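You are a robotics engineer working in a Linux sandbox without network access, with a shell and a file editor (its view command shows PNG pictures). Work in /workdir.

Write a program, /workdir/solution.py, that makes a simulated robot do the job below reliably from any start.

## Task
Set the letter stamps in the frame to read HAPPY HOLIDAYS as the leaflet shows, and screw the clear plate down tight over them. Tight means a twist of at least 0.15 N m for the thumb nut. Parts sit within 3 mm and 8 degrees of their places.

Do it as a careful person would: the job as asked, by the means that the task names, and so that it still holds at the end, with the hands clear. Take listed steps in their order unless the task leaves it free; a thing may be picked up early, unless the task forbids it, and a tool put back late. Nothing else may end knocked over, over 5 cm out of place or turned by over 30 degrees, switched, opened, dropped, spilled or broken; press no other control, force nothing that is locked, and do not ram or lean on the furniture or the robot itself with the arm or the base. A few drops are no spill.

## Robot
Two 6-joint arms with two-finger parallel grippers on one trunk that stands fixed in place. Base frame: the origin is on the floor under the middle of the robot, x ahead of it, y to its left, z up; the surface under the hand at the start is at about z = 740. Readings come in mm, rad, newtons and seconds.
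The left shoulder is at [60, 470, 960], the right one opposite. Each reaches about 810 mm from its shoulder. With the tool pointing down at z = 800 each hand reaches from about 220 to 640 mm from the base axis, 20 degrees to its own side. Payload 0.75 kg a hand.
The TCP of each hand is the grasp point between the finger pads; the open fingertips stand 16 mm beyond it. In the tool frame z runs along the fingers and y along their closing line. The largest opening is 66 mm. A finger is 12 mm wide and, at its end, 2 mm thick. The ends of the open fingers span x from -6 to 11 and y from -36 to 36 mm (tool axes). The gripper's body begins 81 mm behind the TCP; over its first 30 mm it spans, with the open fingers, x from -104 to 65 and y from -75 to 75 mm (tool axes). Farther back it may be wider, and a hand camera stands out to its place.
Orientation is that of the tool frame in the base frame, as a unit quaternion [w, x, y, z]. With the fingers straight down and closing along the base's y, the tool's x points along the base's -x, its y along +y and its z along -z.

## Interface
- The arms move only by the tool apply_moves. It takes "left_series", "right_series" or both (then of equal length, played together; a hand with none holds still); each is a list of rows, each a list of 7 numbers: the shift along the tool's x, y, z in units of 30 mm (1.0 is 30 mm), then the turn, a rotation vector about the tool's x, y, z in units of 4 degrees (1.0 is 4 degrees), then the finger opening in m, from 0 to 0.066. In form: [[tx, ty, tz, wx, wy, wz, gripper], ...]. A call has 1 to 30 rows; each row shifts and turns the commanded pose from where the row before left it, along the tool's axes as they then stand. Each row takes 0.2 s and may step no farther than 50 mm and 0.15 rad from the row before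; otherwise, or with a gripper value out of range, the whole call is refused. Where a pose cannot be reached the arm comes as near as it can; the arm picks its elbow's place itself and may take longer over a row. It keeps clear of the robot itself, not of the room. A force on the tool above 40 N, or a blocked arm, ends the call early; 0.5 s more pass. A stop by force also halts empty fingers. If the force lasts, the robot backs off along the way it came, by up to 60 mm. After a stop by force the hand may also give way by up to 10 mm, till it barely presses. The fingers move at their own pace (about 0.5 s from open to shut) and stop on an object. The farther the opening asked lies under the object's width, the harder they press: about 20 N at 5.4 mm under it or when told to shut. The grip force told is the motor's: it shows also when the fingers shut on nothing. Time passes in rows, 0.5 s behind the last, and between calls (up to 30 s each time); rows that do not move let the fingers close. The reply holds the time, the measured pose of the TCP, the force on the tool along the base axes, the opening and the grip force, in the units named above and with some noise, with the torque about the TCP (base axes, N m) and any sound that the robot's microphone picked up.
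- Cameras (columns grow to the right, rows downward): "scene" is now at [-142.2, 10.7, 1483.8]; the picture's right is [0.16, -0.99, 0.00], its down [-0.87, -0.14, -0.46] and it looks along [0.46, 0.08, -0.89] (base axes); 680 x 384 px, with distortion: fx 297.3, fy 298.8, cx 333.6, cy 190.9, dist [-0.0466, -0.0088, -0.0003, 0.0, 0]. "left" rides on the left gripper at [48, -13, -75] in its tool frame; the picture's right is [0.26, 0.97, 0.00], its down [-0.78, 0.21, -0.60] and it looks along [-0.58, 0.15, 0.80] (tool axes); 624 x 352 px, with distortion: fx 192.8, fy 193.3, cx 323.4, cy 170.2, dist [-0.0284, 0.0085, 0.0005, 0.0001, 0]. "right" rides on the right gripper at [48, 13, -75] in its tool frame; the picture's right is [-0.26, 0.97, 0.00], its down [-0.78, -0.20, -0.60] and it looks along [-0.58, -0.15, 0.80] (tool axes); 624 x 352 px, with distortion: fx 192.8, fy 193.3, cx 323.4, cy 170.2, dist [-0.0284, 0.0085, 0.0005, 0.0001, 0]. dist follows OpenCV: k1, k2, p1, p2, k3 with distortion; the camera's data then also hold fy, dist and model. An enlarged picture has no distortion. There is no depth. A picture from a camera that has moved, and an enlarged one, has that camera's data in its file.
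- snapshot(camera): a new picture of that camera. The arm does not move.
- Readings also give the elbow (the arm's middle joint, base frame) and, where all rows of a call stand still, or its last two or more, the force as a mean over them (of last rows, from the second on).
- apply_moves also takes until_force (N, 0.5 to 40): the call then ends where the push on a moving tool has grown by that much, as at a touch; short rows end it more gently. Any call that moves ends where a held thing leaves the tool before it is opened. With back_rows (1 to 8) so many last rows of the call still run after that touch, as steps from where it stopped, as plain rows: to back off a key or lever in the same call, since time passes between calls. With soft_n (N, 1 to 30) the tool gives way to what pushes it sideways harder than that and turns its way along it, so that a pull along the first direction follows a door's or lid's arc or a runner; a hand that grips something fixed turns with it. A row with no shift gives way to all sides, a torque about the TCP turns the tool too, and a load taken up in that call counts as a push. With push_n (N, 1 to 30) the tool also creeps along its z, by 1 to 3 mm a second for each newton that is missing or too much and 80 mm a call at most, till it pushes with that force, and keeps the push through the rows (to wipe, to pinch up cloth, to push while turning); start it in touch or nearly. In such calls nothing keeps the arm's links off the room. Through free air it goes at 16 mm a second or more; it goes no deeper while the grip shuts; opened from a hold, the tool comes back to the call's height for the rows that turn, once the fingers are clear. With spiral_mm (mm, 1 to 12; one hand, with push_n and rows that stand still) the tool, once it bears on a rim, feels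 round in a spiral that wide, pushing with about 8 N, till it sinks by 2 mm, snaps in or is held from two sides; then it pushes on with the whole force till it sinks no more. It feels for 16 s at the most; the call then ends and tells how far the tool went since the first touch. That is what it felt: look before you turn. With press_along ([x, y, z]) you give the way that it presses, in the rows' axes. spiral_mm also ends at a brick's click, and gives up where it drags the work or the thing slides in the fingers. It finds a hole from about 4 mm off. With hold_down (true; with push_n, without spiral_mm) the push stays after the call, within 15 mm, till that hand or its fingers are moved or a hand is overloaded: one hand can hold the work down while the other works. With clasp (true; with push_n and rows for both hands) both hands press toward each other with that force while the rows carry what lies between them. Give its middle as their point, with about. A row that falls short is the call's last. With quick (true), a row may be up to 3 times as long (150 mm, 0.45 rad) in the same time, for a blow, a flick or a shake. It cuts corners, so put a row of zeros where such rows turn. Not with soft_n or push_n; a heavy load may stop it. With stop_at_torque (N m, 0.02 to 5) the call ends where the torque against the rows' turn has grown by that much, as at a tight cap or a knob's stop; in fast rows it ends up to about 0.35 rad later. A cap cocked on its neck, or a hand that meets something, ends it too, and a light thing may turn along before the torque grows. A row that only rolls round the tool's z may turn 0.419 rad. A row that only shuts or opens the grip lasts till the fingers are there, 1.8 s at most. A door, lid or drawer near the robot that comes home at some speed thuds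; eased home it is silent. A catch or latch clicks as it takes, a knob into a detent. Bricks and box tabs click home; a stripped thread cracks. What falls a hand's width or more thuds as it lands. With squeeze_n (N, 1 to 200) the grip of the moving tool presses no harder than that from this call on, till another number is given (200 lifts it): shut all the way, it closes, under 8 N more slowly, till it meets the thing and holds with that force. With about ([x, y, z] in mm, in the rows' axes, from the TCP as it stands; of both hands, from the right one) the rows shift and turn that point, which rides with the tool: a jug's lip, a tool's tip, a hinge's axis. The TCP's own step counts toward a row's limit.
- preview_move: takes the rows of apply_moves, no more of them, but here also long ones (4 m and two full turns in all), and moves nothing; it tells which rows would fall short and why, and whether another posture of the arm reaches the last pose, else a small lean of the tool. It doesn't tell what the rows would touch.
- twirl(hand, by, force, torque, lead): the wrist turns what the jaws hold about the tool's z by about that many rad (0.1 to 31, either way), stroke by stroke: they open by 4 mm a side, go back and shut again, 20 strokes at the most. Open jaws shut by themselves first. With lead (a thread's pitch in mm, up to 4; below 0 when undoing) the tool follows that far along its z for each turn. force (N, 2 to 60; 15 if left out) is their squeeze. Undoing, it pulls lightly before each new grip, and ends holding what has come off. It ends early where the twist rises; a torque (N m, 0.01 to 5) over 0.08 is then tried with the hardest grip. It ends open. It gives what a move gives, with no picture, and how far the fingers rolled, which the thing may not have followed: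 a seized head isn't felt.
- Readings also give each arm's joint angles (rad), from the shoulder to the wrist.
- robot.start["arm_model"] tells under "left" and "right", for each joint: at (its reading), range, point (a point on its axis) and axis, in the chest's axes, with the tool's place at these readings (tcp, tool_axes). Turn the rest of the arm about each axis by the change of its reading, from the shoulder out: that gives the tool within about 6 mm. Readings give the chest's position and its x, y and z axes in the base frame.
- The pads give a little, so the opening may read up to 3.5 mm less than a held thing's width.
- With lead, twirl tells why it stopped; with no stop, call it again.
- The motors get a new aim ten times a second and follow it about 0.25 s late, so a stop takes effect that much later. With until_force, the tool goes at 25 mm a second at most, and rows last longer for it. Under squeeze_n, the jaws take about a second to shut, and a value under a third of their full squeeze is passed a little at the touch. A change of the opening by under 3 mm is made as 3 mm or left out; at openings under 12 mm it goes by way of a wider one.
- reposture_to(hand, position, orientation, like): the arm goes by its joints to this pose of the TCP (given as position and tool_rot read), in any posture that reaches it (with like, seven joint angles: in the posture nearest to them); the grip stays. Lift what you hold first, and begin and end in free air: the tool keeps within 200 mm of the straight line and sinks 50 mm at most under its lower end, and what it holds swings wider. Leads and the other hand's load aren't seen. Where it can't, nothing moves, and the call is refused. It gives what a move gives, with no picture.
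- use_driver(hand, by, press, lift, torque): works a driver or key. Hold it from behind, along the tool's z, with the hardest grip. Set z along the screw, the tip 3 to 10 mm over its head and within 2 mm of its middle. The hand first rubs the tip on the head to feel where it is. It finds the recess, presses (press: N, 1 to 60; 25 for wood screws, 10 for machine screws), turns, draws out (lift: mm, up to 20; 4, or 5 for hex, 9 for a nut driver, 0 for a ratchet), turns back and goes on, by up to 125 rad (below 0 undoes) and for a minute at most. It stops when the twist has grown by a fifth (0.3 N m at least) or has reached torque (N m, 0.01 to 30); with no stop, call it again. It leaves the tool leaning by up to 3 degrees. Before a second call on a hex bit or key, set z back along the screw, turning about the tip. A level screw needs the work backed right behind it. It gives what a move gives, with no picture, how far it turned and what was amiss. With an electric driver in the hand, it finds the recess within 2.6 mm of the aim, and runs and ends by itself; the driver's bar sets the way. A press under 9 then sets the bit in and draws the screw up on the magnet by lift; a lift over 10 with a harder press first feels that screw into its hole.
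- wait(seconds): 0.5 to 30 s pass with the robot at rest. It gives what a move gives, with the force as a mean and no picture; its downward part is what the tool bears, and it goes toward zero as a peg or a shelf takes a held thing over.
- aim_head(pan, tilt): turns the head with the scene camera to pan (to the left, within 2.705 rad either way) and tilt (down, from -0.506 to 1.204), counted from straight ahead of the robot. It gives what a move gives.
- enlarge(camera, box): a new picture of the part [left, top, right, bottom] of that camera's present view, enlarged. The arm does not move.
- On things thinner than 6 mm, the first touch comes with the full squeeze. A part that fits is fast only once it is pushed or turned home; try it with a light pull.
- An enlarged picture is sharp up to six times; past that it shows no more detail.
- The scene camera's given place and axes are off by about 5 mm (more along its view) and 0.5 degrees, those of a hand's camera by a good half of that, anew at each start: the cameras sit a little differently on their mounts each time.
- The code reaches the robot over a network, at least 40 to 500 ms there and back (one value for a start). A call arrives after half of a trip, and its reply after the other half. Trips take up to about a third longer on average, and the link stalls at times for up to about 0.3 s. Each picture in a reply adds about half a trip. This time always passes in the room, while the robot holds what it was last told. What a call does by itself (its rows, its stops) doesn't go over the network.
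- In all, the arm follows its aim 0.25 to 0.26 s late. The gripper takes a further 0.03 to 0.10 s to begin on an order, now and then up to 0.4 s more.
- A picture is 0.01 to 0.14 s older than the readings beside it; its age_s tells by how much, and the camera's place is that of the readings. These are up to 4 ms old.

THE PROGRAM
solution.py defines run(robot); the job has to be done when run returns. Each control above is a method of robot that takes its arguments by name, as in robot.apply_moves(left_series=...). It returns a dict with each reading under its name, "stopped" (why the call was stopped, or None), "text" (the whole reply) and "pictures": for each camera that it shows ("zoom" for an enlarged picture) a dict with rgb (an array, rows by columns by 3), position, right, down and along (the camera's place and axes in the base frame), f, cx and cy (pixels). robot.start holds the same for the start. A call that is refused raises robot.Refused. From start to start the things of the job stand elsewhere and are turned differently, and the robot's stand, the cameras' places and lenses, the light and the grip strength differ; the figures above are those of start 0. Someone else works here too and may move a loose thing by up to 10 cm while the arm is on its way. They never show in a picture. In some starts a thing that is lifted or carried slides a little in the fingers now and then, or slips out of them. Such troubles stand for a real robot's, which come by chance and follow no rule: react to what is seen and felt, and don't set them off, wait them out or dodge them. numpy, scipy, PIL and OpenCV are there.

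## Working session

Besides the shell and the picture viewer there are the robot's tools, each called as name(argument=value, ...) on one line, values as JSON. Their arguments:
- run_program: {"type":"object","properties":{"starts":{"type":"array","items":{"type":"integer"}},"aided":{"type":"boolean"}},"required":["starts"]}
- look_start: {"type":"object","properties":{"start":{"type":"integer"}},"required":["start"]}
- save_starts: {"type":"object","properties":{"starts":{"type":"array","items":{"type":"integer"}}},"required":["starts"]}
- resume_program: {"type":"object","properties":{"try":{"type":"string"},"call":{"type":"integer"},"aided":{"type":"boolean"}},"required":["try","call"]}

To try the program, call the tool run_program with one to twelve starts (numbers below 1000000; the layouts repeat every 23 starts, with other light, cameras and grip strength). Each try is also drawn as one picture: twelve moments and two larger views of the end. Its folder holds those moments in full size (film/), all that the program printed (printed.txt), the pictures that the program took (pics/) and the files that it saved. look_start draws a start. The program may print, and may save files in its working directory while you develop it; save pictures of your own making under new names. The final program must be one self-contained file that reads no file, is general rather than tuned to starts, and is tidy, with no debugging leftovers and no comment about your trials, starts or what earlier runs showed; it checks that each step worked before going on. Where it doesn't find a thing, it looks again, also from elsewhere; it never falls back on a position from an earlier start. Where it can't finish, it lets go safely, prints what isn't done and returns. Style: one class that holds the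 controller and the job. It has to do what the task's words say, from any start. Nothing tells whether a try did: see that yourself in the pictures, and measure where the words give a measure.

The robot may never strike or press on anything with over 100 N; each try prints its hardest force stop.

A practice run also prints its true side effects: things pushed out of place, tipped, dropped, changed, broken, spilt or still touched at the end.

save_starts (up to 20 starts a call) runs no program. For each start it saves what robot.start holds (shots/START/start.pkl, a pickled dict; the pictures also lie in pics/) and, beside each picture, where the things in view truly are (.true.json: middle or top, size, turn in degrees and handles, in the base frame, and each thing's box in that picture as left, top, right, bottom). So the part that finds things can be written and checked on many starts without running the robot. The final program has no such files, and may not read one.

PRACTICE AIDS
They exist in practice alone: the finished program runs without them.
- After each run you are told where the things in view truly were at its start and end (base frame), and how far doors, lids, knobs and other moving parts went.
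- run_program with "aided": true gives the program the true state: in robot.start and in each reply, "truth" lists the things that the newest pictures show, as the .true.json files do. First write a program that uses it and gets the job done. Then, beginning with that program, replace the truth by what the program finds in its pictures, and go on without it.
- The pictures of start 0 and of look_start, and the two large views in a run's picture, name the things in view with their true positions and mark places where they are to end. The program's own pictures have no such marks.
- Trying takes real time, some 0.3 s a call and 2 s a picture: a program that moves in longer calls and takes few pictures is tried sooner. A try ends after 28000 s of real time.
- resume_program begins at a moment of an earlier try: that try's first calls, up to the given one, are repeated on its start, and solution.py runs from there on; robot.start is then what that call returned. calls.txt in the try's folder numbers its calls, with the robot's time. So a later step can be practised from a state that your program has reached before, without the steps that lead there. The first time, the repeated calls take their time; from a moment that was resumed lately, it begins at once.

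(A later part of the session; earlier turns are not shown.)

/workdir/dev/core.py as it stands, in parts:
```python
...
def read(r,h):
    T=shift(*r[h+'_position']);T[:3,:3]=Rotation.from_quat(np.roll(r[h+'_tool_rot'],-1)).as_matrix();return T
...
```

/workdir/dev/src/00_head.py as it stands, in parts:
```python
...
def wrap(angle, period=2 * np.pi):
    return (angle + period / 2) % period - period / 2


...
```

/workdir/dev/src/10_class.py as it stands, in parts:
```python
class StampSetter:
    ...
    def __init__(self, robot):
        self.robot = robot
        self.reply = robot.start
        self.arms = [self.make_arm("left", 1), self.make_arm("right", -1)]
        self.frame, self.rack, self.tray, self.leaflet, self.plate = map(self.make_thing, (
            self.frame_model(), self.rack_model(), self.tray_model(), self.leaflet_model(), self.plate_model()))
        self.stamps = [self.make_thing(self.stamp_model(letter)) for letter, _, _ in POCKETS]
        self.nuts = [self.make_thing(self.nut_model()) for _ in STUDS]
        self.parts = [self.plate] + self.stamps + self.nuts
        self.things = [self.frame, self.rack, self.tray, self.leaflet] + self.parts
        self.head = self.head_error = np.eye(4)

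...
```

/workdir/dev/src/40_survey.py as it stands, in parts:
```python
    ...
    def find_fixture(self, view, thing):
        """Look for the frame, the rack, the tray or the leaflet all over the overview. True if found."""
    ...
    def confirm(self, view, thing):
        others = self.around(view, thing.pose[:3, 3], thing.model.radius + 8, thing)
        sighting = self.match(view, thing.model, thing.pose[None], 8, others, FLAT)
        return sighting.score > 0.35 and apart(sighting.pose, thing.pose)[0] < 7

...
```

```bash
cd /workdir && cat dev/src/20_models.py dev/src/30_vision.py
```

```text
    # ---------------------------------------------------------------- what the things look like
    # grain: finest detail worth matching; halo: margin it hides around itself; rests: how it can lie on a level top;
    # period: turn after which it looks the same; sides: ways the fingers can close on it; width: across those sides.

    @staticmethod
    def stamp_model(letter):
        colour, ink, outline = LETTERS[letter]
        marks = [np.array([[*map(float, point.split(",")), 70] for point in part.split()]) / 10
                 for part in outline.split("|")]
        glyph = np.zeros((280, 280), np.uint8)
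        cv2.fillPoly(glyph, [np.int32(mark[:, :2] * 20 + 140) for mark in marks], 1)
        glyph = cv2.resize(cv2.GaussianBlur(ink * glyph.astype(float), (0, 0), 5), (40, 40), interpolation=cv2.INTER_AREA)
        solids = [block(18, 18, -7, 7, bevel=0.5, cut=0.5),
                  solid(oblong(14, 14, -7), oblong(14, 14, -19), oblong(12, 12, -21)), block(11, 11, -23, -21)]
        quarters = turn("z", np.arange(4) * np.pi / 2)
        rests = [shift(z=23), shift(z=7) @ turn("x", np.pi), *(shift(z=9) @ turn("y", np.pi / 2) @ quarters)]
        return shape(solids, marks, 1.3, name=f"stamp {letter}", grain=0.7, halo=1.0, colour=colour, glyph=glyph,
                     rests=rests, period=2 * np.pi, sides=quarters, width=18.0)

    @staticmethod
    def nut_model():
        wheel = solid(*[ring(radius, z, corners=12) for radius, z in ((12.7, -4.7), (13, -4.4), (13, 3.8), (12, 4.8))],
                      crease=0.8)
        flats = turn("z", (np.arange(12) + 0.5) * np.pi / 6)
        rests = [shift(z=9.2), shift(z=4.8) @ turn("x", np.pi), shift(z=12.6) @ turn("y", np.pi / 2) @ flats[0]]
        return shape([wheel, solid(ring(8.5, -9.2), ring(8.5, -4.7))], [ring(3.3, 4.8, corners=12)], 1.4,
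                     name="thumb nut", grain=0.7, halo=1.0, colour=(0.28, 0.88, 0.7), rests=rests, period=np.pi / 6,
                     sides=flats, width=25.1)

    @staticmethod
    def plate_model():
        marks = [oblong(226, 66, -13, cut=3.5)] + [ring(4.1, -13, x, corners=10) for x in STUDS]
        return shape([block(89, 15.6, -13, 9, bevel=1.5, cut=1.5)], marks, 3.0, name="clear plate", grain=1.2, halo=1.0,
                     clear=[block(226, 66, -18, -13)], colour=(0.42, 0.38, 0.4), rests=[shift(z=18)], period=np.pi,
                     sides=turn("z", np.array([0, np.pi])), width=16.0)

    @staticmethod
    def frame_model():
        posts = [solid(ring(radius, low, x), ring(radius, high, x))
                 for x in STUDS for radius, low, high in ((8, 0, 14), (3, 14, 30.5))]
        pockets = [oblong(14.8, 14.8, 0, x, y) for _, x, y in POCKETS]
        return shape([block(230, 90, -12, 0, cut=3.5)] + posts, pockets, 3.0, name="frame", grain=1.2, halo=0.0,
                     rests=[shift(z=16.5)], period=2 * np.pi)

    @staticmethod
    def rack_model():
        holes = [oblong(15, 15, 0, x, y) for x in (-72, -24, 24, 72) for y in (-50, 0, 50)]
        return shape([block(196, 156, -16.5, 0), block(200.5, 162, -23, -16.5)], holes, 5.0, name="rack", grain=2.0, halo=0.0,
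                     rests=[shift(z=25)], period=np.pi)

    @staticmethod
    def tray_model():
        rails = [block(10, 90, 0, 11.5, x, 33) for x in (-65, 65)]
        pegs = [block(5, 5, 0, 8, x, -55) for x in (0, 60)]
        return shape([block(220, 160, -7, 0), block(31, 31, 0, 16, -57, -54)] + rails + pegs,
                     [oblong(15, 15, 16, -57, -54)], 5.0, name="tray", grain=2.0, halo=0.0, rests=[shift(z=8)],
                     period=2 * np.pi)

    @staticmethod
    def leaflet_model():
        lean = turn("x", 60 * DEG)
        strips = [solid(apply(lean, block(424, 20, -3, 0, y=y).points), crease=-1) for y in range(10, 300, 20)]
        panels = [apply(lean, oblong(100, 125, 0, x, 69)) for x in (-150, -50, 50, 150)]
        return shape([solid(apply(lean, block(424, 297, -3, 0, y=148.5).points))], panels, 6.0, name="leaflet", grain=2.5,
                     halo=0.0, bulk=strips, rests=[shift(z=2)], period=2 * np.pi)

    @staticmethod
    def finger_model(gap):
        """Both fingers in the tool frame, at this opening."""
        fingers = []
        for side in (-1, 1):
            tips = np.array([(-3.18, -0.12, 15.0), (6.47, 0.08, 15.55), (-3.18, 1.43, 15.0), (6.47, 1.63, 15.55)])
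            slopes = np.array([(-0.373, 0.103, -1), (0.183, 0.103, -1), (-0.373, 0.439, -1), (0.193, 0.439, -1)])
            fingers.append(solid((np.vstack([tips, tips + 65 * slopes]) + [0, gap / 2, 0]) * [1, side, 1]))
        return shape(fingers, [], 1.2, grain=0.7, halo=1.0)

    # ---------------------------------------------------------------- pictures

    @staticmethod
    def camera_pose(picture):
        pose = shift(*picture["position"])
        pose[:3, :3] = Rotation.from_matrix(np.array([picture[axis] for axis in ("right", "down", "along")]).T).as_matrix()
        return pose

    def zoom(self, camera, pose, points):
        """An enlarged picture that takes in these points, from a camera at this pose."""
        lens = self.robot.start["pictures"][camera]
        size = np.array(lens["rgb"].shape[1::-1])
        local = apply(inv(pose), points)
        rays = np.clip(local[:, :2] / np.maximum(local[:, 2:], 10), -1.8, 1.8)
        rays *= 1 + lens.get("dist", [0])[0] * (rays ** 2).sum(1, keepdims=True)
        pixels = np.clip(rays * lens["f"] + [lens["cx"], lens["cy"]], 0, size)
        half = size * np.clip((np.ptp(pixels, axis=0) / size).max(), 1 / 6, 1) / 2
        middle = np.clip((pixels.min(0) + pixels.max(0)) / 2, half, size - half)
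        box = np.round(np.r_[middle - half, middle + half]).astype(int).tolist()
        return self.robot.enlarge(camera=camera, box=box)["pictures"]["zoom"]

    def hand_view(self, arm, points, margin):
        """What a hand's camera sees of these points and so far around them."""
        spread = (points[:, None] + margin * np.vstack([np.eye(3), -np.eye(3)])).reshape(-1, 3)
        picture = self.zoom(arm.name, self.tool(arm) @ arm.mount, spread)
        arm.joints = self.inverse(arm, self.camera_pose(picture) @ inv(arm.told_mount))
        if arm.held:
            arm.held.pose = self.tool(arm) @ arm.grip
        view = self.view_of(picture, self.tool(arm) @ arm.mount)
        view.fingers = [Bag(model=self.finger_model(self.reply[arm.name + "_finger_gap"]), pose=self.tool(arm))]
        return view

    def overview(self):
        """The whole table in sharp tiles from the head camera, joined into one picture that looks straight down."""
        for arm in self.arms:
            self.park(arm)
        eye = self.head_error @ self.head
        pose = shift(*eye[:3, 3]) @ turn("z", -np.pi / 2) @ turn("x", np.pi)
        picture = {"f": 1.3 * (eye[2, 3] - TABLE), "cx": 1.3 * (720 - eye[1, 3]), "cy": 1.3 * (900 - eye[0, 3])}
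        for x, y in [(x, y) for x in (700, 330) for y in (-540, 540, -180, 180)]:
            tile = self.zoom("scene", eye, oblong(370 if x > 500 else 390, 380, TABLE, x + (15 if x > 500 else 20), y))
            if "rgb" not in picture:
                picture["rgb"] = np.full((930, 1870, 3), np.median(tile["rgb"], (0, 1)), np.uint8)
            lenses = [np.array([[p["f"], 0, p["cx"]], [0, p["f"], p["cy"]], [0, 0, 1]]) for p in (picture, tile)]
            warp = lenses[0] @ (inv(pose) @ self.head_error @ self.camera_pose(tile))[:3, :3] @ inv(lenses[1])
            cv2.warpPerspective(np.ascontiguousarray(tile["rgb"]), warp, (1870, 930), picture["rgb"], cv2.INTER_LINEAR,
                                cv2.BORDER_TRANSPARENT)
        return self.view_of(picture, pose)

    def view_of(self, picture, pose):
        """A picture without distortion, with its camera's pose and the channels that edges are sought in."""
        red, green, blue = cv2.split(np.log(cv2.GaussianBlur(picture["rgb"].astype(np.float32), (0, 0), 0.7) + 25))
        channels = cv2.merge([(red + green + blue) / 3, 1.6 * (red - green), 0.8 * (red + green) - 1.6 * blue])
        tones = self.tones(picture["rgb"][::6, ::6]).reshape(-1, 3)
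        pale = tones[(norm(tones[:, :2], axis=1) < 0.25) & (tones[:, 2] > 4.3)]
        white = np.median(pale, 0) if len(pale) > 50 else np.array([0, 0, 5.0])
        return Bag(rgb=picture["rgb"], channels=channels, white=white, pose=pose, fingers=[], f=picture["f"],
                   centre=np.array([picture["cx"], picture["cy"]]), size=np.array(picture["rgb"].shape[1::-1]))

    @staticmethod
    def tones(rgb):
        red, green, blue = np.moveaxis(np.log(rgb + np.float32(8)), -1, 0)
        return np.stack([red - green, (red + green) / 2 - blue, np.maximum(np.maximum(red, green), blue)], -1)

    def likeness(self, view, rgb, colour):
        """How well pixels agree with a colour, from 0 to 1, allowing for shade and glare."""
        tones, hue = self.tones(rgb) - view.white, np.array(colour[:2])
        depth = tones[..., :2] @ hue / (hue @ hue)
        aside = tones[..., :2] @ [hue[1], -hue[0]] / norm(hue) / (0.06 + 0.13 * norm(hue))
        faded = np.maximum(abs(depth - 1) - 0.3, 0) / 0.25
        shaded = np.maximum(abs(tones[..., 2] - np.log(colour[2])) - 0.55, 0) / 0.4
        return np.exp(-aside ** 2 - faded ** 2 - shaded ** 2)

    @staticmethod
    def project(view, points):
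        local = apply(inv(view.pose), points)
        return view.f * local[:, :2] / np.maximum(local[:, 2:], 1.0) + view.centre

    @staticmethod
    def cast(view, pixel, height):
        """Where the ray through a pixel meets a level plane."""
        ray = view.pose[:3, :3] @ np.r_[(pixel - view.centre) / view.f, 1.0]
        return view.pose[:3, 3] + ray * (height - view.pose[2, 3]) / min(ray[2], -1e-3)

    @staticmethod
    def sample(image, pixels):
        pixels = pixels.astype(np.float32)
        return cv2.remap(image, pixels[..., 0], pixels[..., 1], cv2.INTER_LINEAR, borderMode=cv2.BORDER_REPLICATE)

    @staticmethod
    def screened(points, eye, body, margin):
        """Which points a convex body, grown by the margin, hides from the eye."""
        start = points @ body.planes[:, :3].T + body.planes[:, 3] - margin
        slope = (eye - points) @ body.planes[:, :3].T
        crossing = -start / np.where(abs(slope) < 1e-9, 1e-9, slope)
        enter = np.where(slope < 0, crossing, 0.0).max(1)
        return np.maximum(enter, 0.0) < np.where(slope >= 0, crossing, 1.0).min(1)

    def in_sight(self, view, model, pose, points, others):
        """Which points of a thing lie in the picture, hidden neither by itself nor by the other things."""
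        eye = view.pose[:3, 3]
        world = apply(pose, points)
        pixels = self.project(view, world)
        seen = ((pixels > 4) & (pixels < view.size - 5)).all(1)
        for body in model.solids:
            seen &= ~self.screened(points, apply(inv(pose), eye)[0], body, -0.1)
        for other in others:
            back = inv(other.pose)
            for body in other.model.solids:
                seen &= ~self.screened(apply(back, world), apply(back, eye)[0], body, other.model.halo)
        return seen

    def outline(self, view, model, pose, others):
        """The visible edge samples of a thing: their places on it, their pixels and their normals in the picture."""
        rays = apply(inv(pose), view.pose[:3, 3]) - model.points
        left, right = (rays * model.left).sum(1) > 0, (rays * model.right).sum(1) > 0
        shown = np.flatnonzero((left ^ right) | (left & model.sharp))
        shown = shown[self.in_sight(view, model, pose, model.points[shown], others)]
        points = model.points[shown]
        pixels = self.project(view, apply(pose, points))
        along = self.project(view, apply(pose, points + 0.1 * model.tangents[shown])) - pixels
        return points, pixels, along[:, ::-1] * [1, -1] / (norm(along, axis=1, keepdims=True) + 1e-9)

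    def edge_offsets(self, view, pixels, normals, reach):
        """How far along each normal the picture has an edge, and whether it has one within reach."""
        steps = np.arange(-reach - 1.5, reach + 1.6, 0.5)
        lines = pixels[:, None] + normals[:, None] * steps[:, None]
        side = (normals[:, ::-1] * [1, -1])[:, None]
        profile = sum(self.sample(view.channels, lines + k * side) for k in (-1.5, 0, 1.5)) / 3
        slope, steps = norm(profile[:, 4:] - profile[:, :-4], axis=2), steps[2:-2]
        before, here, after = slope[:, :-2], slope[:, 1:-1], slope[:, 2:]
        merit = np.sqrt(here) * (1 - 0.6 * (steps[1:-1] / reach) ** 2) * ((here >= before) & (here > after))
        best = np.arange(len(pixels)), merit.argmax(1)
        fraction = (before[best] - after[best]) / np.minimum(before[best] - 2 * here[best] + after[best], -1e-9)
        return steps[1:-1][best[1]] + 0.25 * np.clip(fraction, -2, 2), (merit[best] > 0) & (here[best] > 0.035)

    def fit(self, view, model, pose, others, slack):
        """Refine a pose on the edges. Slack is how far it may stray, as shifts and turns in the base axes.

        Returns the pose and the share of its visible edges that the picture bears out.
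        """
        prior, support = pose, 0.0
        for reach_mm in np.array([2.5, 1.8, 1.2, 0.8, 0.5, 0.4]) * model.grain:
            points, pixels, normals = self.outline(view, model, pose, others)
            if len(points) < 12:
                return pose, 0.0
            world = apply(pose, points)
            scale = view.f / apply(inv(view.pose), world)[:, 2]
            reach = max(2.0, reach_mm * np.median(scale))
            misses, found = self.edge_offsets(view, pixels, normals, reach)
            slant = (normals * (pixels - view.centre)).sum(1) / view.f
            push = (np.c_[normals, -slant] * scale[:, None]) @ view.pose[:3, :3].T
            rows, misses = np.c_[push, np.cross(world - pose[:3, 3], push)][found], misses[found]
            strayed = np.r_[pose[:3, 3] - prior[:3, 3], to_vector(pose @ inv(prior))[3:]]
            step = np.zeros(6)
            for width in (0.6, 0.4, 0.3, 0.3):
                weights = 1 / (1 + ((misses - rows @ step) / (width * reach)) ** 2) ** 2 / (0.5 * reach) ** 2
                step = np.linalg.solve(rows.T * weights @ rows + np.diag(slack ** -2),
                                       rows.T * weights @ misses - strayed / slack ** 2)
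            pose = shift(*pose[:3, 3]) @ from_vector(step) @ shift(*-pose[:3, 3]) @ pose
            support = np.exp(-((misses - rows @ step) / (0.5 * reach)) ** 2).sum() / len(points)
        return pose, support

    def search(self, view, model, guesses, radius, others, coarse=1):
        """Slide guessed poses across the picture by up to the radius. Returns (merit, guess, shift), best first."""
        depth = apply(inv(view.pose), guesses[0][:3, 3])[0, 2]
        if depth < 20:
            return []
        grain = model.grain * coarse
        zoom, slide = depth / view.f / grain, int(radius / grain) + 1
        outlines = [[part[::coarse] for part in self.outline(view, model, guess, others)[1:]] for guess in guesses]
        pixels = np.vstack([pixels for pixels, _ in outlines]) * zoom
        if len(pixels) == 0:
            return []
        corner = np.floor(pixels.min(0)) - slide - 2
        size = (np.ceil(pixels.max(0)) - corner + slide + 3).astype(int)
        smooth = cv2.blur(view.channels, (int(0.5 / zoom) * 2 + 1,) * 2) if zoom < 0.5 else view.channels
        patch = cv2.warpAffine(smooth, np.c_[np.eye(2) * zoom, -corner], tuple(size), borderMode=cv2.BORDER_REPLICATE)
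        across, down = cv2.Sobel(patch, -1, 1, 0) / 4, cv2.Sobel(patch, -1, 0, 1) / 4
        power = (across ** 2 + down ** 2).sum(2) + 1e-9
        strength = power / (power + 0.1 ** 2)
        maps = []
        for angle in np.arange(8) * np.pi / 8:
            share = ((across * np.float32(np.cos(angle)) + down * np.float32(np.sin(angle))) ** 2).sum(2) / power
            response = strength * share ** 4
            maps.append((response + cv2.dilate(response, np.ones((3, 3)))) / 2)
        results = []
        for guess, (pixels, normals) in zip(guesses, outlines):
            if len(pixels) < 12:
                continue
            bins = np.round(np.arctan2(normals[:, 1], normals[:, 0]) * 8 / np.pi).astype(int) % 8
            merit = np.zeros((2 * slide + 1,) * 2, np.float32)
            for (u, v), k in zip(np.round(pixels * zoom - corner).astype(int), bins):
                merit += maps[k][v - slide:v + slide + 1, u - slide:u + slide + 1]
            v, u = np.unravel_index(merit.argmax(), merit.shape)
            moved = view.pose[:3, :2] @ (np.array([u, v]) - slide) * grain
            results.append((merit.max() / (len(pixels) + 8), guess, moved))
        return sorted(results, key=lambda result: -result[0])

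    def read_letter(self, view, model, pose, others):
        """How well the top face matches the letter in each quarter turn, and how much that counts. None if hidden."""
        steps = (np.arange(40) - 19.5) * 0.35
        face = np.stack([*np.meshgrid(steps, steps), np.full((40, 40), 7.0)], -1).reshape(-1, 3)
        eye = apply(inv(pose), view.pose[:3, 3])[0] - [0, 0, 7]
        seen = self.in_sight(view, model, pose, face, others)
        if eye[2] < 0.2 * norm(eye) or seen.mean() < 0.6:
            return None
        shade = self.sample(view.channels, self.project(view, apply(pose, face[seen]))[None])[0, :, 0]
        matches = [np.corrcoef(shade, np.rot90(model.glyph, -k).ravel()[seen])[0, 1] for k in range(4)]
        return np.nan_to_num(matches), min(view.f * eye[2] / (eye @ eye), 5.0) ** 2

    def match(self, view, model, guesses, radius, others, slack, coarse=1):
        """The best sighting near these guesses: its pose, a score from 0 to 1 and what its letter tells."""
        best = Bag(score=0.0)
        for _, guess, moved in self.search(view, model, guesses, radius, others, coarse)[:3]:
            ray = guess[:3, 3] + moved - view.pose[:3, 3]
            pose = shift(*moved - ray * (moved * ray @ slack[:3] ** -2) / (ray * ray @ slack[:3] ** -2)) @ guess
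            if coarse > 1:
                near = pose @ turn("z", np.linspace(-2, 2, 5) * DEG)
                for _, guess, moved in self.search(view, model, near, 8, others)[:1]:
                    pose = shift(*moved) @ guess
            pose, score = self.fit(view, model, pose, others, slack)
            votes = np.zeros(4)
            if model.colour and score > 0:
                skin = model.solids[0].skin
                skin = skin[self.in_sight(view, model, pose, skin, others)]
                rgb = self.sample(view.rgb, self.project(view, apply(pose, skin))[None]) if len(skin) else None
                score *= 0.0 if rgb is None else min(1.0, 0.2 + 1.6 * self.likeness(view, rgb, model.colour).mean())
            if model.glyph is not None and score > 0:
                matches, weight = self.read_letter(view, model, pose, others) or (np.full(4, 0.6), 0.0)
                score *= min(1.0, 0.4 + 0.75 * matches.max())
                votes = (matches - matches.max()) * weight
            if score > best.score:
                best = Bag(score=score, pose=pose, votes=votes)
        return best
```

```bash
cd /workdir && cat dev/src/40_survey.py && cat dev/wrap.py && cat solution.py && cat dev/dv.py tools/build.py
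```

```text
    # ---------------------------------------------------------------- finding the things

    def around(self, view, point, radius, but=None):
        """The known things that may hide something at this point from the view, and the hand that took it."""
        eye, found = view.pose[:3, 3], []
        for thing in self.things:
            if thing is not but and thing.pose is not None:
                share = np.clip((thing.pose[:3, 3] - point) @ (eye - point) / norm(eye - point) ** 2, 0, 1)
                if norm(point + share * (eye - point) - thing.pose[:3, 3]) < radius + thing.model.radius:
                    found.append(thing)
        return found + view.fingers

    def floor(self, point, sunk=False):
        """The height that a thing rests at here; a sunk one hangs by its head in a hole of the rack or the frame."""
        for fixture in (self.frame, self.rack, self.tray):
            if fixture.pose is not None:
                local = apply(inv(fixture.pose), [point[0], point[1], fixture.pose[2, 3]])[0]
                if (abs(local[:2]) < fixture.model.solids[0].points[:, :2].max(0)).all():
                    return fixture.pose[2, 3] - (16 if sunk and fixture is not self.tray else 0)
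        return TABLE

    def find_fixture(self, view, thing):
        """Look for the frame, the rack, the tray or the leaflet all over the overview. True if found."""
        middle, radius, headings = (480, 0), 420, np.arange(0, thing.model.period, 3 * DEG)
        if thing is self.leaflet:
            middle, radius, headings = (700, 0), 250, np.arange(-130, -50, 2) * DEG
        guesses = shift(*middle, TABLE) @ turn("z", headings) @ thing.model.rests[0]
        sighting = self.match(view, thing.model, guesses, radius, [], FLAT, coarse=2)
        if sighting.score > 0.35:
            self.adopt(thing, sighting)
        return sighting.score > 0.35

    def colour_spots(self, view, model):
        """Pixels where a patch of the thing's colour stands out, the clearest first."""
        size = view.f / (view.pose[2, 3] - TABLE) * 2.5
        small = cv2.resize(view.rgb, None, fx=1 / size, fy=1 / size, interpolation=cv2.INTER_AREA)
        alike = self.likeness(view, small, model.colour).astype(np.float32)
        spots = cv2.GaussianBlur(alike, (0, 0), 2.5)
        if model.radius < 50:
            spots -= 0.7 * cv2.GaussianBlur(alike, (0, 0), 8)
        rows, columns = np.nonzero((spots >= cv2.dilate(spots, np.ones((7, 7)))) & (spots > 0.1))
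        return (np.c_[columns, rows][np.argsort(-spots[rows, columns])] + 0.5) * size - 0.5

    def find_part(self, view, thing):
        """Look for a stamp, a nut or the plate all over a view from above, upright first. True if found."""
        model, best = thing.model, Bag(score=0.0)
        spots = []
        for pixel in self.colour_spots(view, model):
            point = self.cast(view, pixel, TABLE + 20)
            others = self.around(view, point, model.radius, thing)
            ray = np.array([self.cast(view, pixel, self.floor(point) + 5)])
            if not any(self.screened(apply(inv(other.pose), ray), apply(inv(other.pose), view.pose[:3, 3])[0],
                                     other.model.solids[0], 0).any() for other in others):
                spots.append((pixel, point, others))
        headings = np.arange(0, model.period, min(10 * DEG, 5 / model.radius))
        for rests in (model.rests[:1], model.rests[1:]):
            for pixel, point, others in spots[:8]:
                for rest in rests:
                    sunk = model.glyph is not None and rest is model.rests[0]
                    floor = self.floor(point, sunk) + (12 if thing is self.plate and self.floor(point) > TABLE else 0)
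                    x, y, _ = self.cast(view, pixel, floor + rest[2, 3])
                    turns = headings if rest[2, 2] else np.arange(0, 2 * np.pi, 10 * DEG)
                    sighting = self.match(view, model, shift(x, y, floor) @ turn("z", turns) @ rest,
                                          6 + model.radius / 3, others, LEVEL)
                    if sighting.score > best.score:
                        best = sighting
                if best.score > 0.65:
                    break
            if best.score > 0.55:
                break
        if best.score < 0.33:
            return False
        thing.votes = np.zeros(4)
        self.adopt(thing, best)
        return True

    def adopt(self, thing, sighting):
        """Take over a sighting, turned to the quarter in which the letter has read best so far."""
        thing.votes = thing.votes + sighting.votes
        quarter = int(np.argmax(thing.votes + [0.03, 0, 0, 0]))
        thing.pose, thing.votes = sighting.pose @ turn("z", quarter * np.pi / 2), np.roll(thing.votes, -quarter)
        if thing is self.frame:
            for part in self.parts:
                if part.seat is not None:
                    part.pose = thing.pose @ part.seat

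    def survey(self):
        """Check with the head camera that all things are where they were, and find those that are not."""
        view = self.overview()
        for thing in self.things:
            if thing.pose is not None and thing.seat is None and not self.confirm(view, thing):
                thing.pose = None
            if thing.pose is None and thing not in self.parts:
                self.find_fixture(view, thing)
        for thing in sorted(self.parts, key=lambda part: part.model.name in ("stamp I", "stamp Y", "thumb nut")):
            if thing.pose is None:
                self.find_part(view, thing)

    def confirm(self, view, thing):
        others = self.around(view, thing.pose[:3, 3], thing.model.radius + 8, thing)
        sighting = self.match(view, thing.model, thing.pose[None], 8, others, FLAT)
        return sighting.score > 0.35 and apart(sighting.pose, thing.pose)[0] < 7

    def level(self, thing):
        """The pose of a fixture, set flat on the table."""
        return shift(*thing.pose[:2, 3], TABLE) @ turn("z", heading(thing.pose)) @ thing.model.rests[0]

    def inspect(self, arm, thing, radius=12):
        """Measure a resting part with a hand's camera. False if it is not near where it was thought to be."""
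        model, middle = thing.model, shift(*thing.pose[:3, 3])
        view = self.hand_view(arm, apply(thing.pose, model.corners), radius)
        others = self.around(view, middle[:3, 3], model.radius + radius, thing)
        spins = turn("z", np.arange(-4, 5) * min(5 * DEG, 3 / model.radius))
        sighting = self.match(view, model, middle @ spins @ inv(middle) @ thing.pose, radius, others, RESTING)
        if sighting.score < 0.5 and model.radius < 50:
            tilts = [np.eye(4), *(turn("z", np.arange(8) * np.pi / 4) @ turn("x", 15 * DEG) @ turn("z", -np.arange(8) * np.pi / 4))]
            spins = turn("z", np.arange(0, model.period, 10 * DEG))
            guesses = np.array([middle @ tilt @ spin @ inv(middle) @ thing.pose for tilt in tilts for spin in spins])
            sighting = max(sighting, self.match(view, model, guesses, radius, others, FREE), key=lambda s: s.score)
        if sighting.score > 0.4:
            self.adopt(thing, sighting)
        return sighting.score > 0.4

    def inspect_frame(self, arm, near, span=45.0, radius=6.0):
        """Measure the frame with a hand's camera, around a point on it. False if it is not there."""
        view = self.hand_view(arm, apply(self.frame.pose, oblong(2 * span, 90, 0, near)), radius)
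        others = self.around(view, self.frame.pose[:3, 3], 130, self.frame)
        spins = turn("z", np.arange(-radius / 3, radius / 3 + 0.1) * DEG)
        sighting = self.match(view, self.frame.model, self.level(self.frame) @ shift(near) @ spins @ shift(-near), radius,
                              others, FLAT)
        if sighting.score > 0.4:
            self.adopt(self.frame, sighting)
        return sighting.score > 0.4

    def inspect_grip(self, arm):
        """Measure how the held part sits in the fingers. False if it is not there."""
        thing = arm.held
        if self.reply[arm.name + "_finger_gap"] < thing.model.width - 5:
            return False
        view = self.hand_view(arm, apply(thing.pose, thing.model.corners), 5)
        pinch = shift(1.6, 0, 12)
        for swings, radius in (([0], 3), (np.arange(-45, 46, 5 if thing.model.radius < 50 else 1.5), 8)):
            guesses = self.tool(arm) @ pinch @ turn("y", np.array(swings) * DEG) @ inv(pinch) @ arm.grip
            sighting = self.match(view, thing.model, guesses, radius, view.fingers, FREE)
            if sighting.score > 0.55:
                break
        if sighting.score > 0.35:
            self.adopt(thing, sighting)
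            arm.grip = inv(self.tool(arm)) @ thing.pose
        return sighting.score > 0.35

    # ---------------------------------------------------------------- calibration

    def calibrate_mount(self, arm):
        """Find where a hand's camera truly sits, from its picture of the fingers. True if they were seen."""
        tool = self.tool(arm)
        view = self.hand_view(arm, apply(tool, oblong(20, 80, 5)), 12)
        fingers = view.fingers[0]
        slack = np.array([5, 5, 5, 0.002, 0.002, 0.002])
        depths = shift(*np.outer(view.pose[:3, 2], [-5, -2.5, 0, 2.5, 5]))
        sighting = self.match(view, fingers.model, depths @ fingers.pose, 8, [], slack)
        if sighting.score > 0.3:
            arm.mount = inv(sighting.pose) @ view.pose
        return sighting.score > 0.3

    def viewpoints(self, arm, count):
        """Well spread tool poses from which a hand's camera has the frame in view."""
        yaw, lean, aside, distance = np.reshape(np.meshgrid(
            np.arange(-180, 180, 20) * DEG, np.array([-20, 0, 20, 35]) * DEG, np.array([15, 30]) * DEG, [210, 300]), (4, -1))
        poses = (shift(*self.frame.pose[:3, 3]) @ turn("z", yaw) @ turn("y", np.pi - lean)
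                 @ shift(distance * np.sin(aside) - 48, 0, 75 - distance * np.cos(aside)))
        joints = self.solve(arm, poses)
        room = self.headroom(self.ground().wide, poses, self.hand_points(66))
        usable = self.within(joints, -0.15) & (room > 50) & (poses[:, 2, 3] > TABLE + 110)
        poses, joints = poses[usable], joints[usable] * [3, 2, 1, 1, 1, 1]
        chosen = [int(abs(joints[:, 5]).argmin())]
        while len(chosen) < min(count, len(poses)):
            chosen.append(int(norm(joints[:, None] - joints[chosen], axis=2).min(1).argmax()))
        return poses[sorted(chosen, key=lambda i: joints[i, 5])]

    def calibrate_arms(self):
        """Find each joint's offset, and the head camera's error, from many looks at the frame."""
        looks, seen = [], self.frame.pose
        for index, arm in enumerate(self.arms):
            for pose in self.viewpoints(arm, 7):
                self.travel(arm, pose)
                view = self.hand_view(arm, apply(seen, self.frame.model.corners), 25)
                guesses = self.level(self.frame) @ turn("z", np.arange(-8, 9, 2) * DEG)
                sighting = self.match(view, self.frame.model, guesses, 45, view.fingers, FREE * 3)
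                if sighting.score > 0.4:
                    pose, _ = self.fit(view, self.frame.model, sighting.pose, view.fingers, FREE * 3)
                    looks.append((index, arm.joints, inv(self.tool(arm)) @ pose))
            if sum(look[0] == index for look in looks) < 3:
                return False

        def unpack(x):
            skews = [shift(z=15) @ from_vector(np.r_[0, 0, 0, v * 0.005]) @ shift(z=-15) for v in x[12:18].reshape(2, 3)]
            frame = shift(*x[18:21] * [15, 15, 0.5]) @ self.level(self.frame) @ turn("z", x[21] * DEG)
            return x[:12].reshape(2, 6) * JOINT_ERROR, skews, frame

        def misses(x):
            offsets, skews, frame = unpack(x)
            errors = [to_vector(inv(frame) @ self.forward(self.arms[i], joints + offsets[i]) @ skews[i] @ in_tool)
                      for i, joints, in_tool in looks]
            return np.r_[(errors / np.repeat([0.8, 0.003], 3)).ravel(), x]

        offsets, skews, self.frame.pose = unpack(least_squares(misses, np.zeros(22), loss="soft_l1").x)
        for arm, offset, skew in zip(self.arms, offsets, skews):
            arm.offsets, arm.mount = offset, skew @ arm.mount
        self.head_error = shift(*self.frame.pose[:3, 3] - seen[:3, 3]) @ self.head_error
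        return True

    def prepare(self):
        """Calibrate the cameras and the arms, and find all things."""
        self.robot.aim_head(pan=0.0, tilt=0.9)
        self.head = self.camera_pose(self.robot.snapshot(camera="scene")["pictures"]["scene"])
        for arm in self.arms:
            self.anchor(arm)
            self.calibrate_mount(arm)
        view = self.overview()
        for thing in (self.frame, self.rack, self.tray, self.leaflet):
            self.find_fixture(view, thing)
        self.calibrate_arms()
        self.rack.pose = self.tray.pose = self.leaflet.pose = None
        self.survey()
"""development wrapper: logging subclass"""
import sys,os,faulthandler,traceback; sys.path.insert(0,'/workdir/dev')
from dv import *
def f1(x): return np.round(np.asarray(x,float),1).tolist()
def PT(T): return 'None' if T is None else f"{f1(T[:3,3])} y{heading(T)/DEG:.1f} t{np.arccos(np.clip(T[2,2],-1,1))/DEG:.1f}"
class Dev(StampSetter):
    def __init__(s,robot,limit=3000):
        faulthandler.dump_traceback_later(limit,exit=True)
        s.out=open('log.txt','w');s.n=0;s.calls=0;os.makedirs('ov',exist_ok=True);s.tag=''
        class Count:
            start=robot.start;Refused=robot.Refused
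            def __getattr__(c,k):
                def f(**kw):
                    s.calls+=1;r=getattr(robot,k)(**kw)
                    if r.get('stopped'): s.log('STOPPED',k,r['stopped'])
                    if 'sound' in r['text'] or 'heard' in r['text']: s.log('SOUND',[l for l in r['text'].split('\n') if 'sound' in l or 'heard' in l])
                    return r
                return f
        super().__init__(Count())
    def log(s,*a): print(f"[{s.calls} {s.reply['time_s']:.0f}s]",*a,file=s.out,flush=True)
    def match(s,view,model,guesses,radius,others,slack,coarse=1):
        r=super().match(view,model,guesses,radius,others,slack,coarse);s.lastmatch=(view,model,r,others,guesses)
        if view.fingers:
            s.n+=1;g=guesses[len(guesses)//2]
            s.log(f"  m{s.n}",getattr(model,'name','fingers'),f"{r.score:.2f}",*([PT(r.pose),'d',f1(r.pose[:3,3]-g[:3,3]),f"{apart(r.pose,g)[1]/DEG:.1f}"]+(['v',f1(r.votes)] if r.votes.any() else []) if r.score else []))
            cv2.imwrite(f'ov/{s.n}.jpg',draw(s,view,[(model,r.pose if r.score else g)],others))
            pickle.dump((view.rgb,view.pose,view.f,view.centre,getattr(model,'name','fingers'),guesses,radius,slack,[(getattr(o.model,'name',None),o.pose) for o in others],s.reply.get('left_finger_gap'),s.reply.get('right_finger_gap')),open(f'ov/{s.n}.pkl','wb'))
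        return r
    def survey(s):
        old=[t.pose for t in s.things];super().survey()
        s.log('SURVEY','; '.join(f"{t.model.name} {PT(t.pose)}" for t,o in zip(s.things,old) if t.pose is None or o is None or norm(o-t.pose)>3))
        s.n+=1;cv2.imwrite(f'ov/{s.n}.jpg',draw(s,s.ov,[(t.model,t.pose) for t in s.things if t.pose is not None],gamma=1));s.log(f'  overview m{s.n}')
    def overview(s): s.ov=super().overview();return s.ov
    def settle(s,arm,pose,*a,**k):
        c=s.calls;e0=pose[:3,3]-s.tool(arm)[:3,3];r=super().settle(arm,pose,*a,**k)
        s.log('  settle',s.calls-c,r,f1(e0),'->',f1(pose[:3,3]-s.tool(arm)[:3,3]),f"{apart(pose,s.tool(arm))[1]/DEG:.2f}");return r
    def dump(s,name='state.pkl'):
        pickle.dump(dict(arms=[{k:(s.things.index(v) if k=='held' and v else v) for k,v in vars(a).items()} for a in s.arms],things=[{k:v for k,v in vars(t).items() if k!='model'} for t in s.things],rest={k:v for k,v in vars(s).items() if isinstance(v,np.ndarray)},calls=s.calls),open(name,'wb'))
    def restore(s,name):
        d=load(name)
        for a,v in zip(s.arms,d['arms']): vars(a).update(v);a.held=s.things[a.held] if a.held else None
        for t,v in zip(s.things,d['things']): vars(t).update(v)
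        vars(s).update(d['rest'])
import sys; sys.path.insert(0,'/workdir/dev')
from wrap import *
def run(robot):
    S=Dev(robot,900);S.prepare()
    for a in S.arms: S.log(a.name,'off',a.offsets/DEG,'mount',to_vector(inv(a.told_mount)@a.mount)*[1,1,1,57,57,57],'drag',a.drag*1000)
    S.log('head',S.head_error[:3,3]);S.dump()
    rng=np.random.default_rng(0);L=[]
    for a in S.arms:
        for p,yaw,lean in(((345,60,860),-90,0),((330,-40,860),-90,20),((580,300,860),90,0),((650,150,860),-30,35),((300,350,860),0,0)):
            T=shift(p[0],p[1]*a.side,p[2])@turn('z',yaw*a.side*DEG)@turn('y',np.pi-lean*DEG)
            S.travel(a,T);S.settle(a,T)
            T=shift(*rng.normal(0,2,2),-20)@T;S.glide(a,T);S.settle(a,T)
            T=shift(*rng.normal(0,1,2),0)@T;S.settle(a,T)
            T=shift(z=-18)@T;S.glide(a,T,3);e=T[:3,3]-S.tool(a)[:3,3];S.take_reply(S.robot.wait(seconds=3));e2=T[:3,3]-S.tool(a)[:3,3]
            T=shift(z=25)@T;S.glide(a,T,5);S.log('DOWN',f1(e),'3s',f1(e2),'UP',f1(T[:3,3]-S.tool(a)[:3,3]),'band',f1(np.array(S.friction(a,a.joints))*1000))
import sys,pickle,json,glob,time; sys.path.insert(0,'/workdir/dev')
from job import *
np.set_printoptions(precision=2,suppress=True,linewidth=200)
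def VO(p,pose=None): return bare().view_of(p,StampSetter.camera_pose(p) if pose is None else pose)
def load(f): return pickle.load(open(f,'rb'))
def bare(): return StampSetter.__new__(StampSetter)
def draw(S,view,items,others=(),sc=1,crop=None,gamma=.75):
    im=cv2.resize((255*(view.rgb[...,::-1]/255.)**gamma).astype(np.uint8),None,fx=sc,fy=sc,interpolation=cv2.INTER_CUBIC);A=[]
    for m,T in items:
        _,px,_=S.outline(view,m,T,others);A.append(px)
        for u in px: cv2.circle(im,tuple(np.round(((u+.5)*sc-.5)*16).astype(int)),14,(0,0,255),-1,cv2.LINE_AA,4)
    if crop:
        c=S.project(view,items[0][1][:3,3])[0]*sc
        im=cv2.getRectSubPix(im,(crop,crop) if np.isscalar(crop) else crop,(float(np.round(c[0])),float(np.round(c[1]))))
    return im
def grid(ims,cols,out='/workdir/view/a.png'):
    h=max(i.shape[0] for i in ims);w=max(i.shape[1] for i in ims);M=np.zeros(((len(ims)+cols-1)//cols*h,cols*w,3),np.uint8)
    for k,i in enumerate(ims): M[k//cols*h:k//cols*h+i.shape[0],k%cols*w:k%cols*w+i.shape[1]]=i
    cv2.imwrite(out,M)
def truth(s): return json.load(open(glob.glob(f'/workdir/shots/{s}/pics/*scene.true.json')[0]))['things']
def mosaic(s,f=1250):
    pics=[load(f'/workdir/runs/005_start{s}/t{i}.pkl')['pic'] for i in range(6)]
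    lo=np.min([(-p['cx']*f/p['f'],-p['cy']*f/p['f']) for p in pics],0);hi=np.max([((680-p['cx'])*f/p['f'],(384-p['cy'])*f/p['f']) for p in pics],0)
    size=tuple((hi-lo).astype(int));out=np.zeros((size[1],size[0],3),np.uint8)
    for p in pics:
        k=f/p['f'];M=np.array([[k,0,-p['cx']*k-lo[0]],[0,k,-p['cy']*k-lo[1]]])
        cv2.warpAffine(np.ascontiguousarray(p['rgb']),M,size,out,cv2.INTER_LINEAR,cv2.BORDER_TRANSPARENT)
    return VO(dict(pics[0],rgb=out,f=f,cx=-lo[0],cy=-lo[1]))
def topdown(pics,k=1.3):
    pose=shift(*pics[0]['position'])@turn('z',-np.pi/2)@turn('x',np.pi);f=k*(pose[2,3]-TABLE)
    c=np.array([(700-pose[1,3])*k,(880-pose[0,3])*k]);size=(int(1400*k),int(700*k));K=np.array([[f,0,c[0]],[0,f,c[1]],[0,0,1]])
    out=np.zeros((size[1],size[0],3),np.uint8)+np.median(pics[1]['rgb'].reshape(-1,3),0).astype(np.uint8)
    for p in pics:
        v=VO(p);Kp=np.array([[v.f,0,v.centre[0]],[0,v.f,v.centre[1]],[0,0,1]])
        cv2.warpPerspective(np.ascontiguousarray(p['rgb']),K@pose[:3,:3].T@v.pose[:3,:3]@inv(Kp),size,out,cv2.INTER_LINEAR,cv2.BORDER_TRANSPARENT)
    return VO(dict(rgb=out,f=f,cx=c[0],cy=c[1]),pose)
COL=dict(H='green',A='red',P='pink',Y='brown',O='orange',L='purple',I='yellow',D='blue',S='teal')
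def furnish(S):
    mk=lambda m:Bag(model=m,pose=None,votes=np.zeros(4),score=0)
    S.frame,S.rack,S.tray,S.leaflet,S.plate=[mk(f()) for f in(S.frame_model,S.rack_model,S.tray_model,S.leaflet_model,S.plate_model)]
    S.stamps=[mk(S.stamp_model(l)) for l,_,_ in POCKETS];S.nuts=[mk(S.nut_model()) for _ in STUDS]
    S.things=[S.frame,S.rack,S.tray,S.leaflet,S.plate]+S.stamps+S.nuts
def fixed_view(S,s):
    v=topdown([load(f'/workdir/runs/005_start{s}/t{i}.pkl')['pic'] for i in range(6)])
    F=[t for t in truth(s) if 'frame' in t['name']][0];T0=shift(*F['centre'][:2],756.5)@turn('z',F['yaw']*DEG);m=S.frame_model()
    T=S.match(v,m,np.array([T0]),30,[],np.array([10,10,10,.004,.004,.2])).pose
    for _ in range(2): T,sc=S.fit(v,m,T,[],np.array([10,10,10,.002,.002,.2]))
    v.pose=shift(*(T0-T)[:3,3])@v.pose
    return v,(T0-T)[:3,3],to_vector(T@inv(T0))[3:]/DEG,sc
import glob
parts=sorted(glob.glob('/workdir/dev/src/*.py'))
open('/workdir/dev/job.py','w').write(''.join(open(p).read() for p in parts))
```

```bash
cd /workdir && python3 - <<'E'
import re
p='dev/src/40_survey.py';s=open(p).read()
s=s.replace("""            if thing.pose is not None and thing.seat is None and not self.confirm(view, thing):
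                thing.pose = None
            if thing.pose is None and thing not in self.parts:
                self.find_fixture(view, thing)
""","""            if thing.pose is not None and thing.seat is None and not self.confirm(view, thing):
                thing.pose = None
        for thing in self.fixtures:
            if thing.pose is None:
                self.find_fixture(view, thing)
""").replace("for thing in (self.frame, self.rack, self.tray, self.leaflet):\n            self.find_fixture","for thing in self.fixtures:\n            self.find_fixture")
open(p,'w').write(s)
p='dev/src/10_class.py';s=open(p).read()
s=s.replace("""        self.things = [self.frame, self.rack, self.tray, self.leaflet] + self.parts
""","""        self.fixtures = [self.frame, self.rack, self.tray, self.leaflet]
        self.things = self.fixtures + self.parts
""")
open(p,'w').write(s)
p='dev/wrap.py';s=open(p).read()
s=s.replace("s.things.index(v) if","[id(t) for t in s.things].index(id(v)) if")
open(p,'w').write(s)
E
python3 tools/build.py
```

```text
(no output)
```

run_program(starts=[9])

```text
start 9: the program ran to its end; ended at 439 s after 220 calls; force stops 0; side effects: none; picture: runs/014_start9/film.png
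truly, at the start (base frame, mm): stamp frame middle [494.0, 119.0, 764.0], turned -109.0 degrees; red letter stamp middle [460.0, 565.0, 755.0], turned -85.0 degrees; red letter stamp middle [600.0, 404.0, 764.0], turned -90.0 degrees; blue letter stamp middle [600.0, 356.0, 764.0], turned -90.0 degrees; green letter stamp middle [617.0, 127.0, 755.0], turned -71.0 degrees; green letter stamp middle [358.0, 519.0, 755.0], turned 20.0 degrees; yellow letter stamp middle [550.0, 404.0, 764.0], turned -90.0 degrees; purple letter stamp middle [550.0, 356.0, 764.0], turned -90.0 degrees; orange letter stamp middle [685.0, 390.0, 755.0], turned -12.0 degrees; pink letter stamp middle [382.0, 367.0, 755.0], turned -173.0 degrees; pink letter stamp middle [500.0, 404.0, 764.0], turned -90.0 degrees; teal letter stamp middle [500.0, 356.0, 764.0], turned -90.0 degrees; brown letter stamp middle [606.0, 230.0, 755.0], turned 24.0 degrees; brown letter stamp middle [583.0, -321.0, 755.0], turned 64.0 degrees; clear keeper plate middle [576.0, -137.0, 774.0], turned -88.0 degrees; thumb nut middle [670.0, -157.0, 747.0], turned -163.0 degrees
truly, at the end (base frame, mm): stamp frame middle [494.0, 119.0, 764.0], turned -109.0 degrees; red letter stamp middle [460.0, 565.0, 755.0], turned -85.0 degrees; red letter stamp middle [600.0, 404.0, 764.0], turned -90.0 degrees; blue letter stamp middle [600.0, 356.0, 764.0], turned -90.0 degrees; green letter stamp middle [617.0, 127.0, 755.0], turned -71.0 degrees; green letter stamp middle [358.0, 519.0, 755.0], turned 20.0 degrees; yellow letter stamp middle [550.0, 404.0, 764.0], turned -90.0 degrees; purple letter stamp middle [550.0, 356.0, 764.0], turned -90.0 degrees; orange letter stamp middle [685.0, 390.0, 755.0], turned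 -12.0 degrees; pink letter stamp middle [382.0, 367.0, 755.0], turned -173.0 degrees; pink letter stamp middle [500.0, 404.0, 764.0], turned -90.0 degrees; teal letter stamp middle [500.0, 356.0, 764.0], turned -90.0 degrees; brown letter stamp middle [606.0, 230.0, 755.0], turned 24.0 degrees; brown letter stamp middle [583.0, -321.0, 755.0], turned 64.0 degrees; clear keeper plate middle [576.0, -137.0, 774.0], turned -88.0 degrees; thumb nut middle [670.0, -157.0, 747.0], turned -163.0 degrees
```

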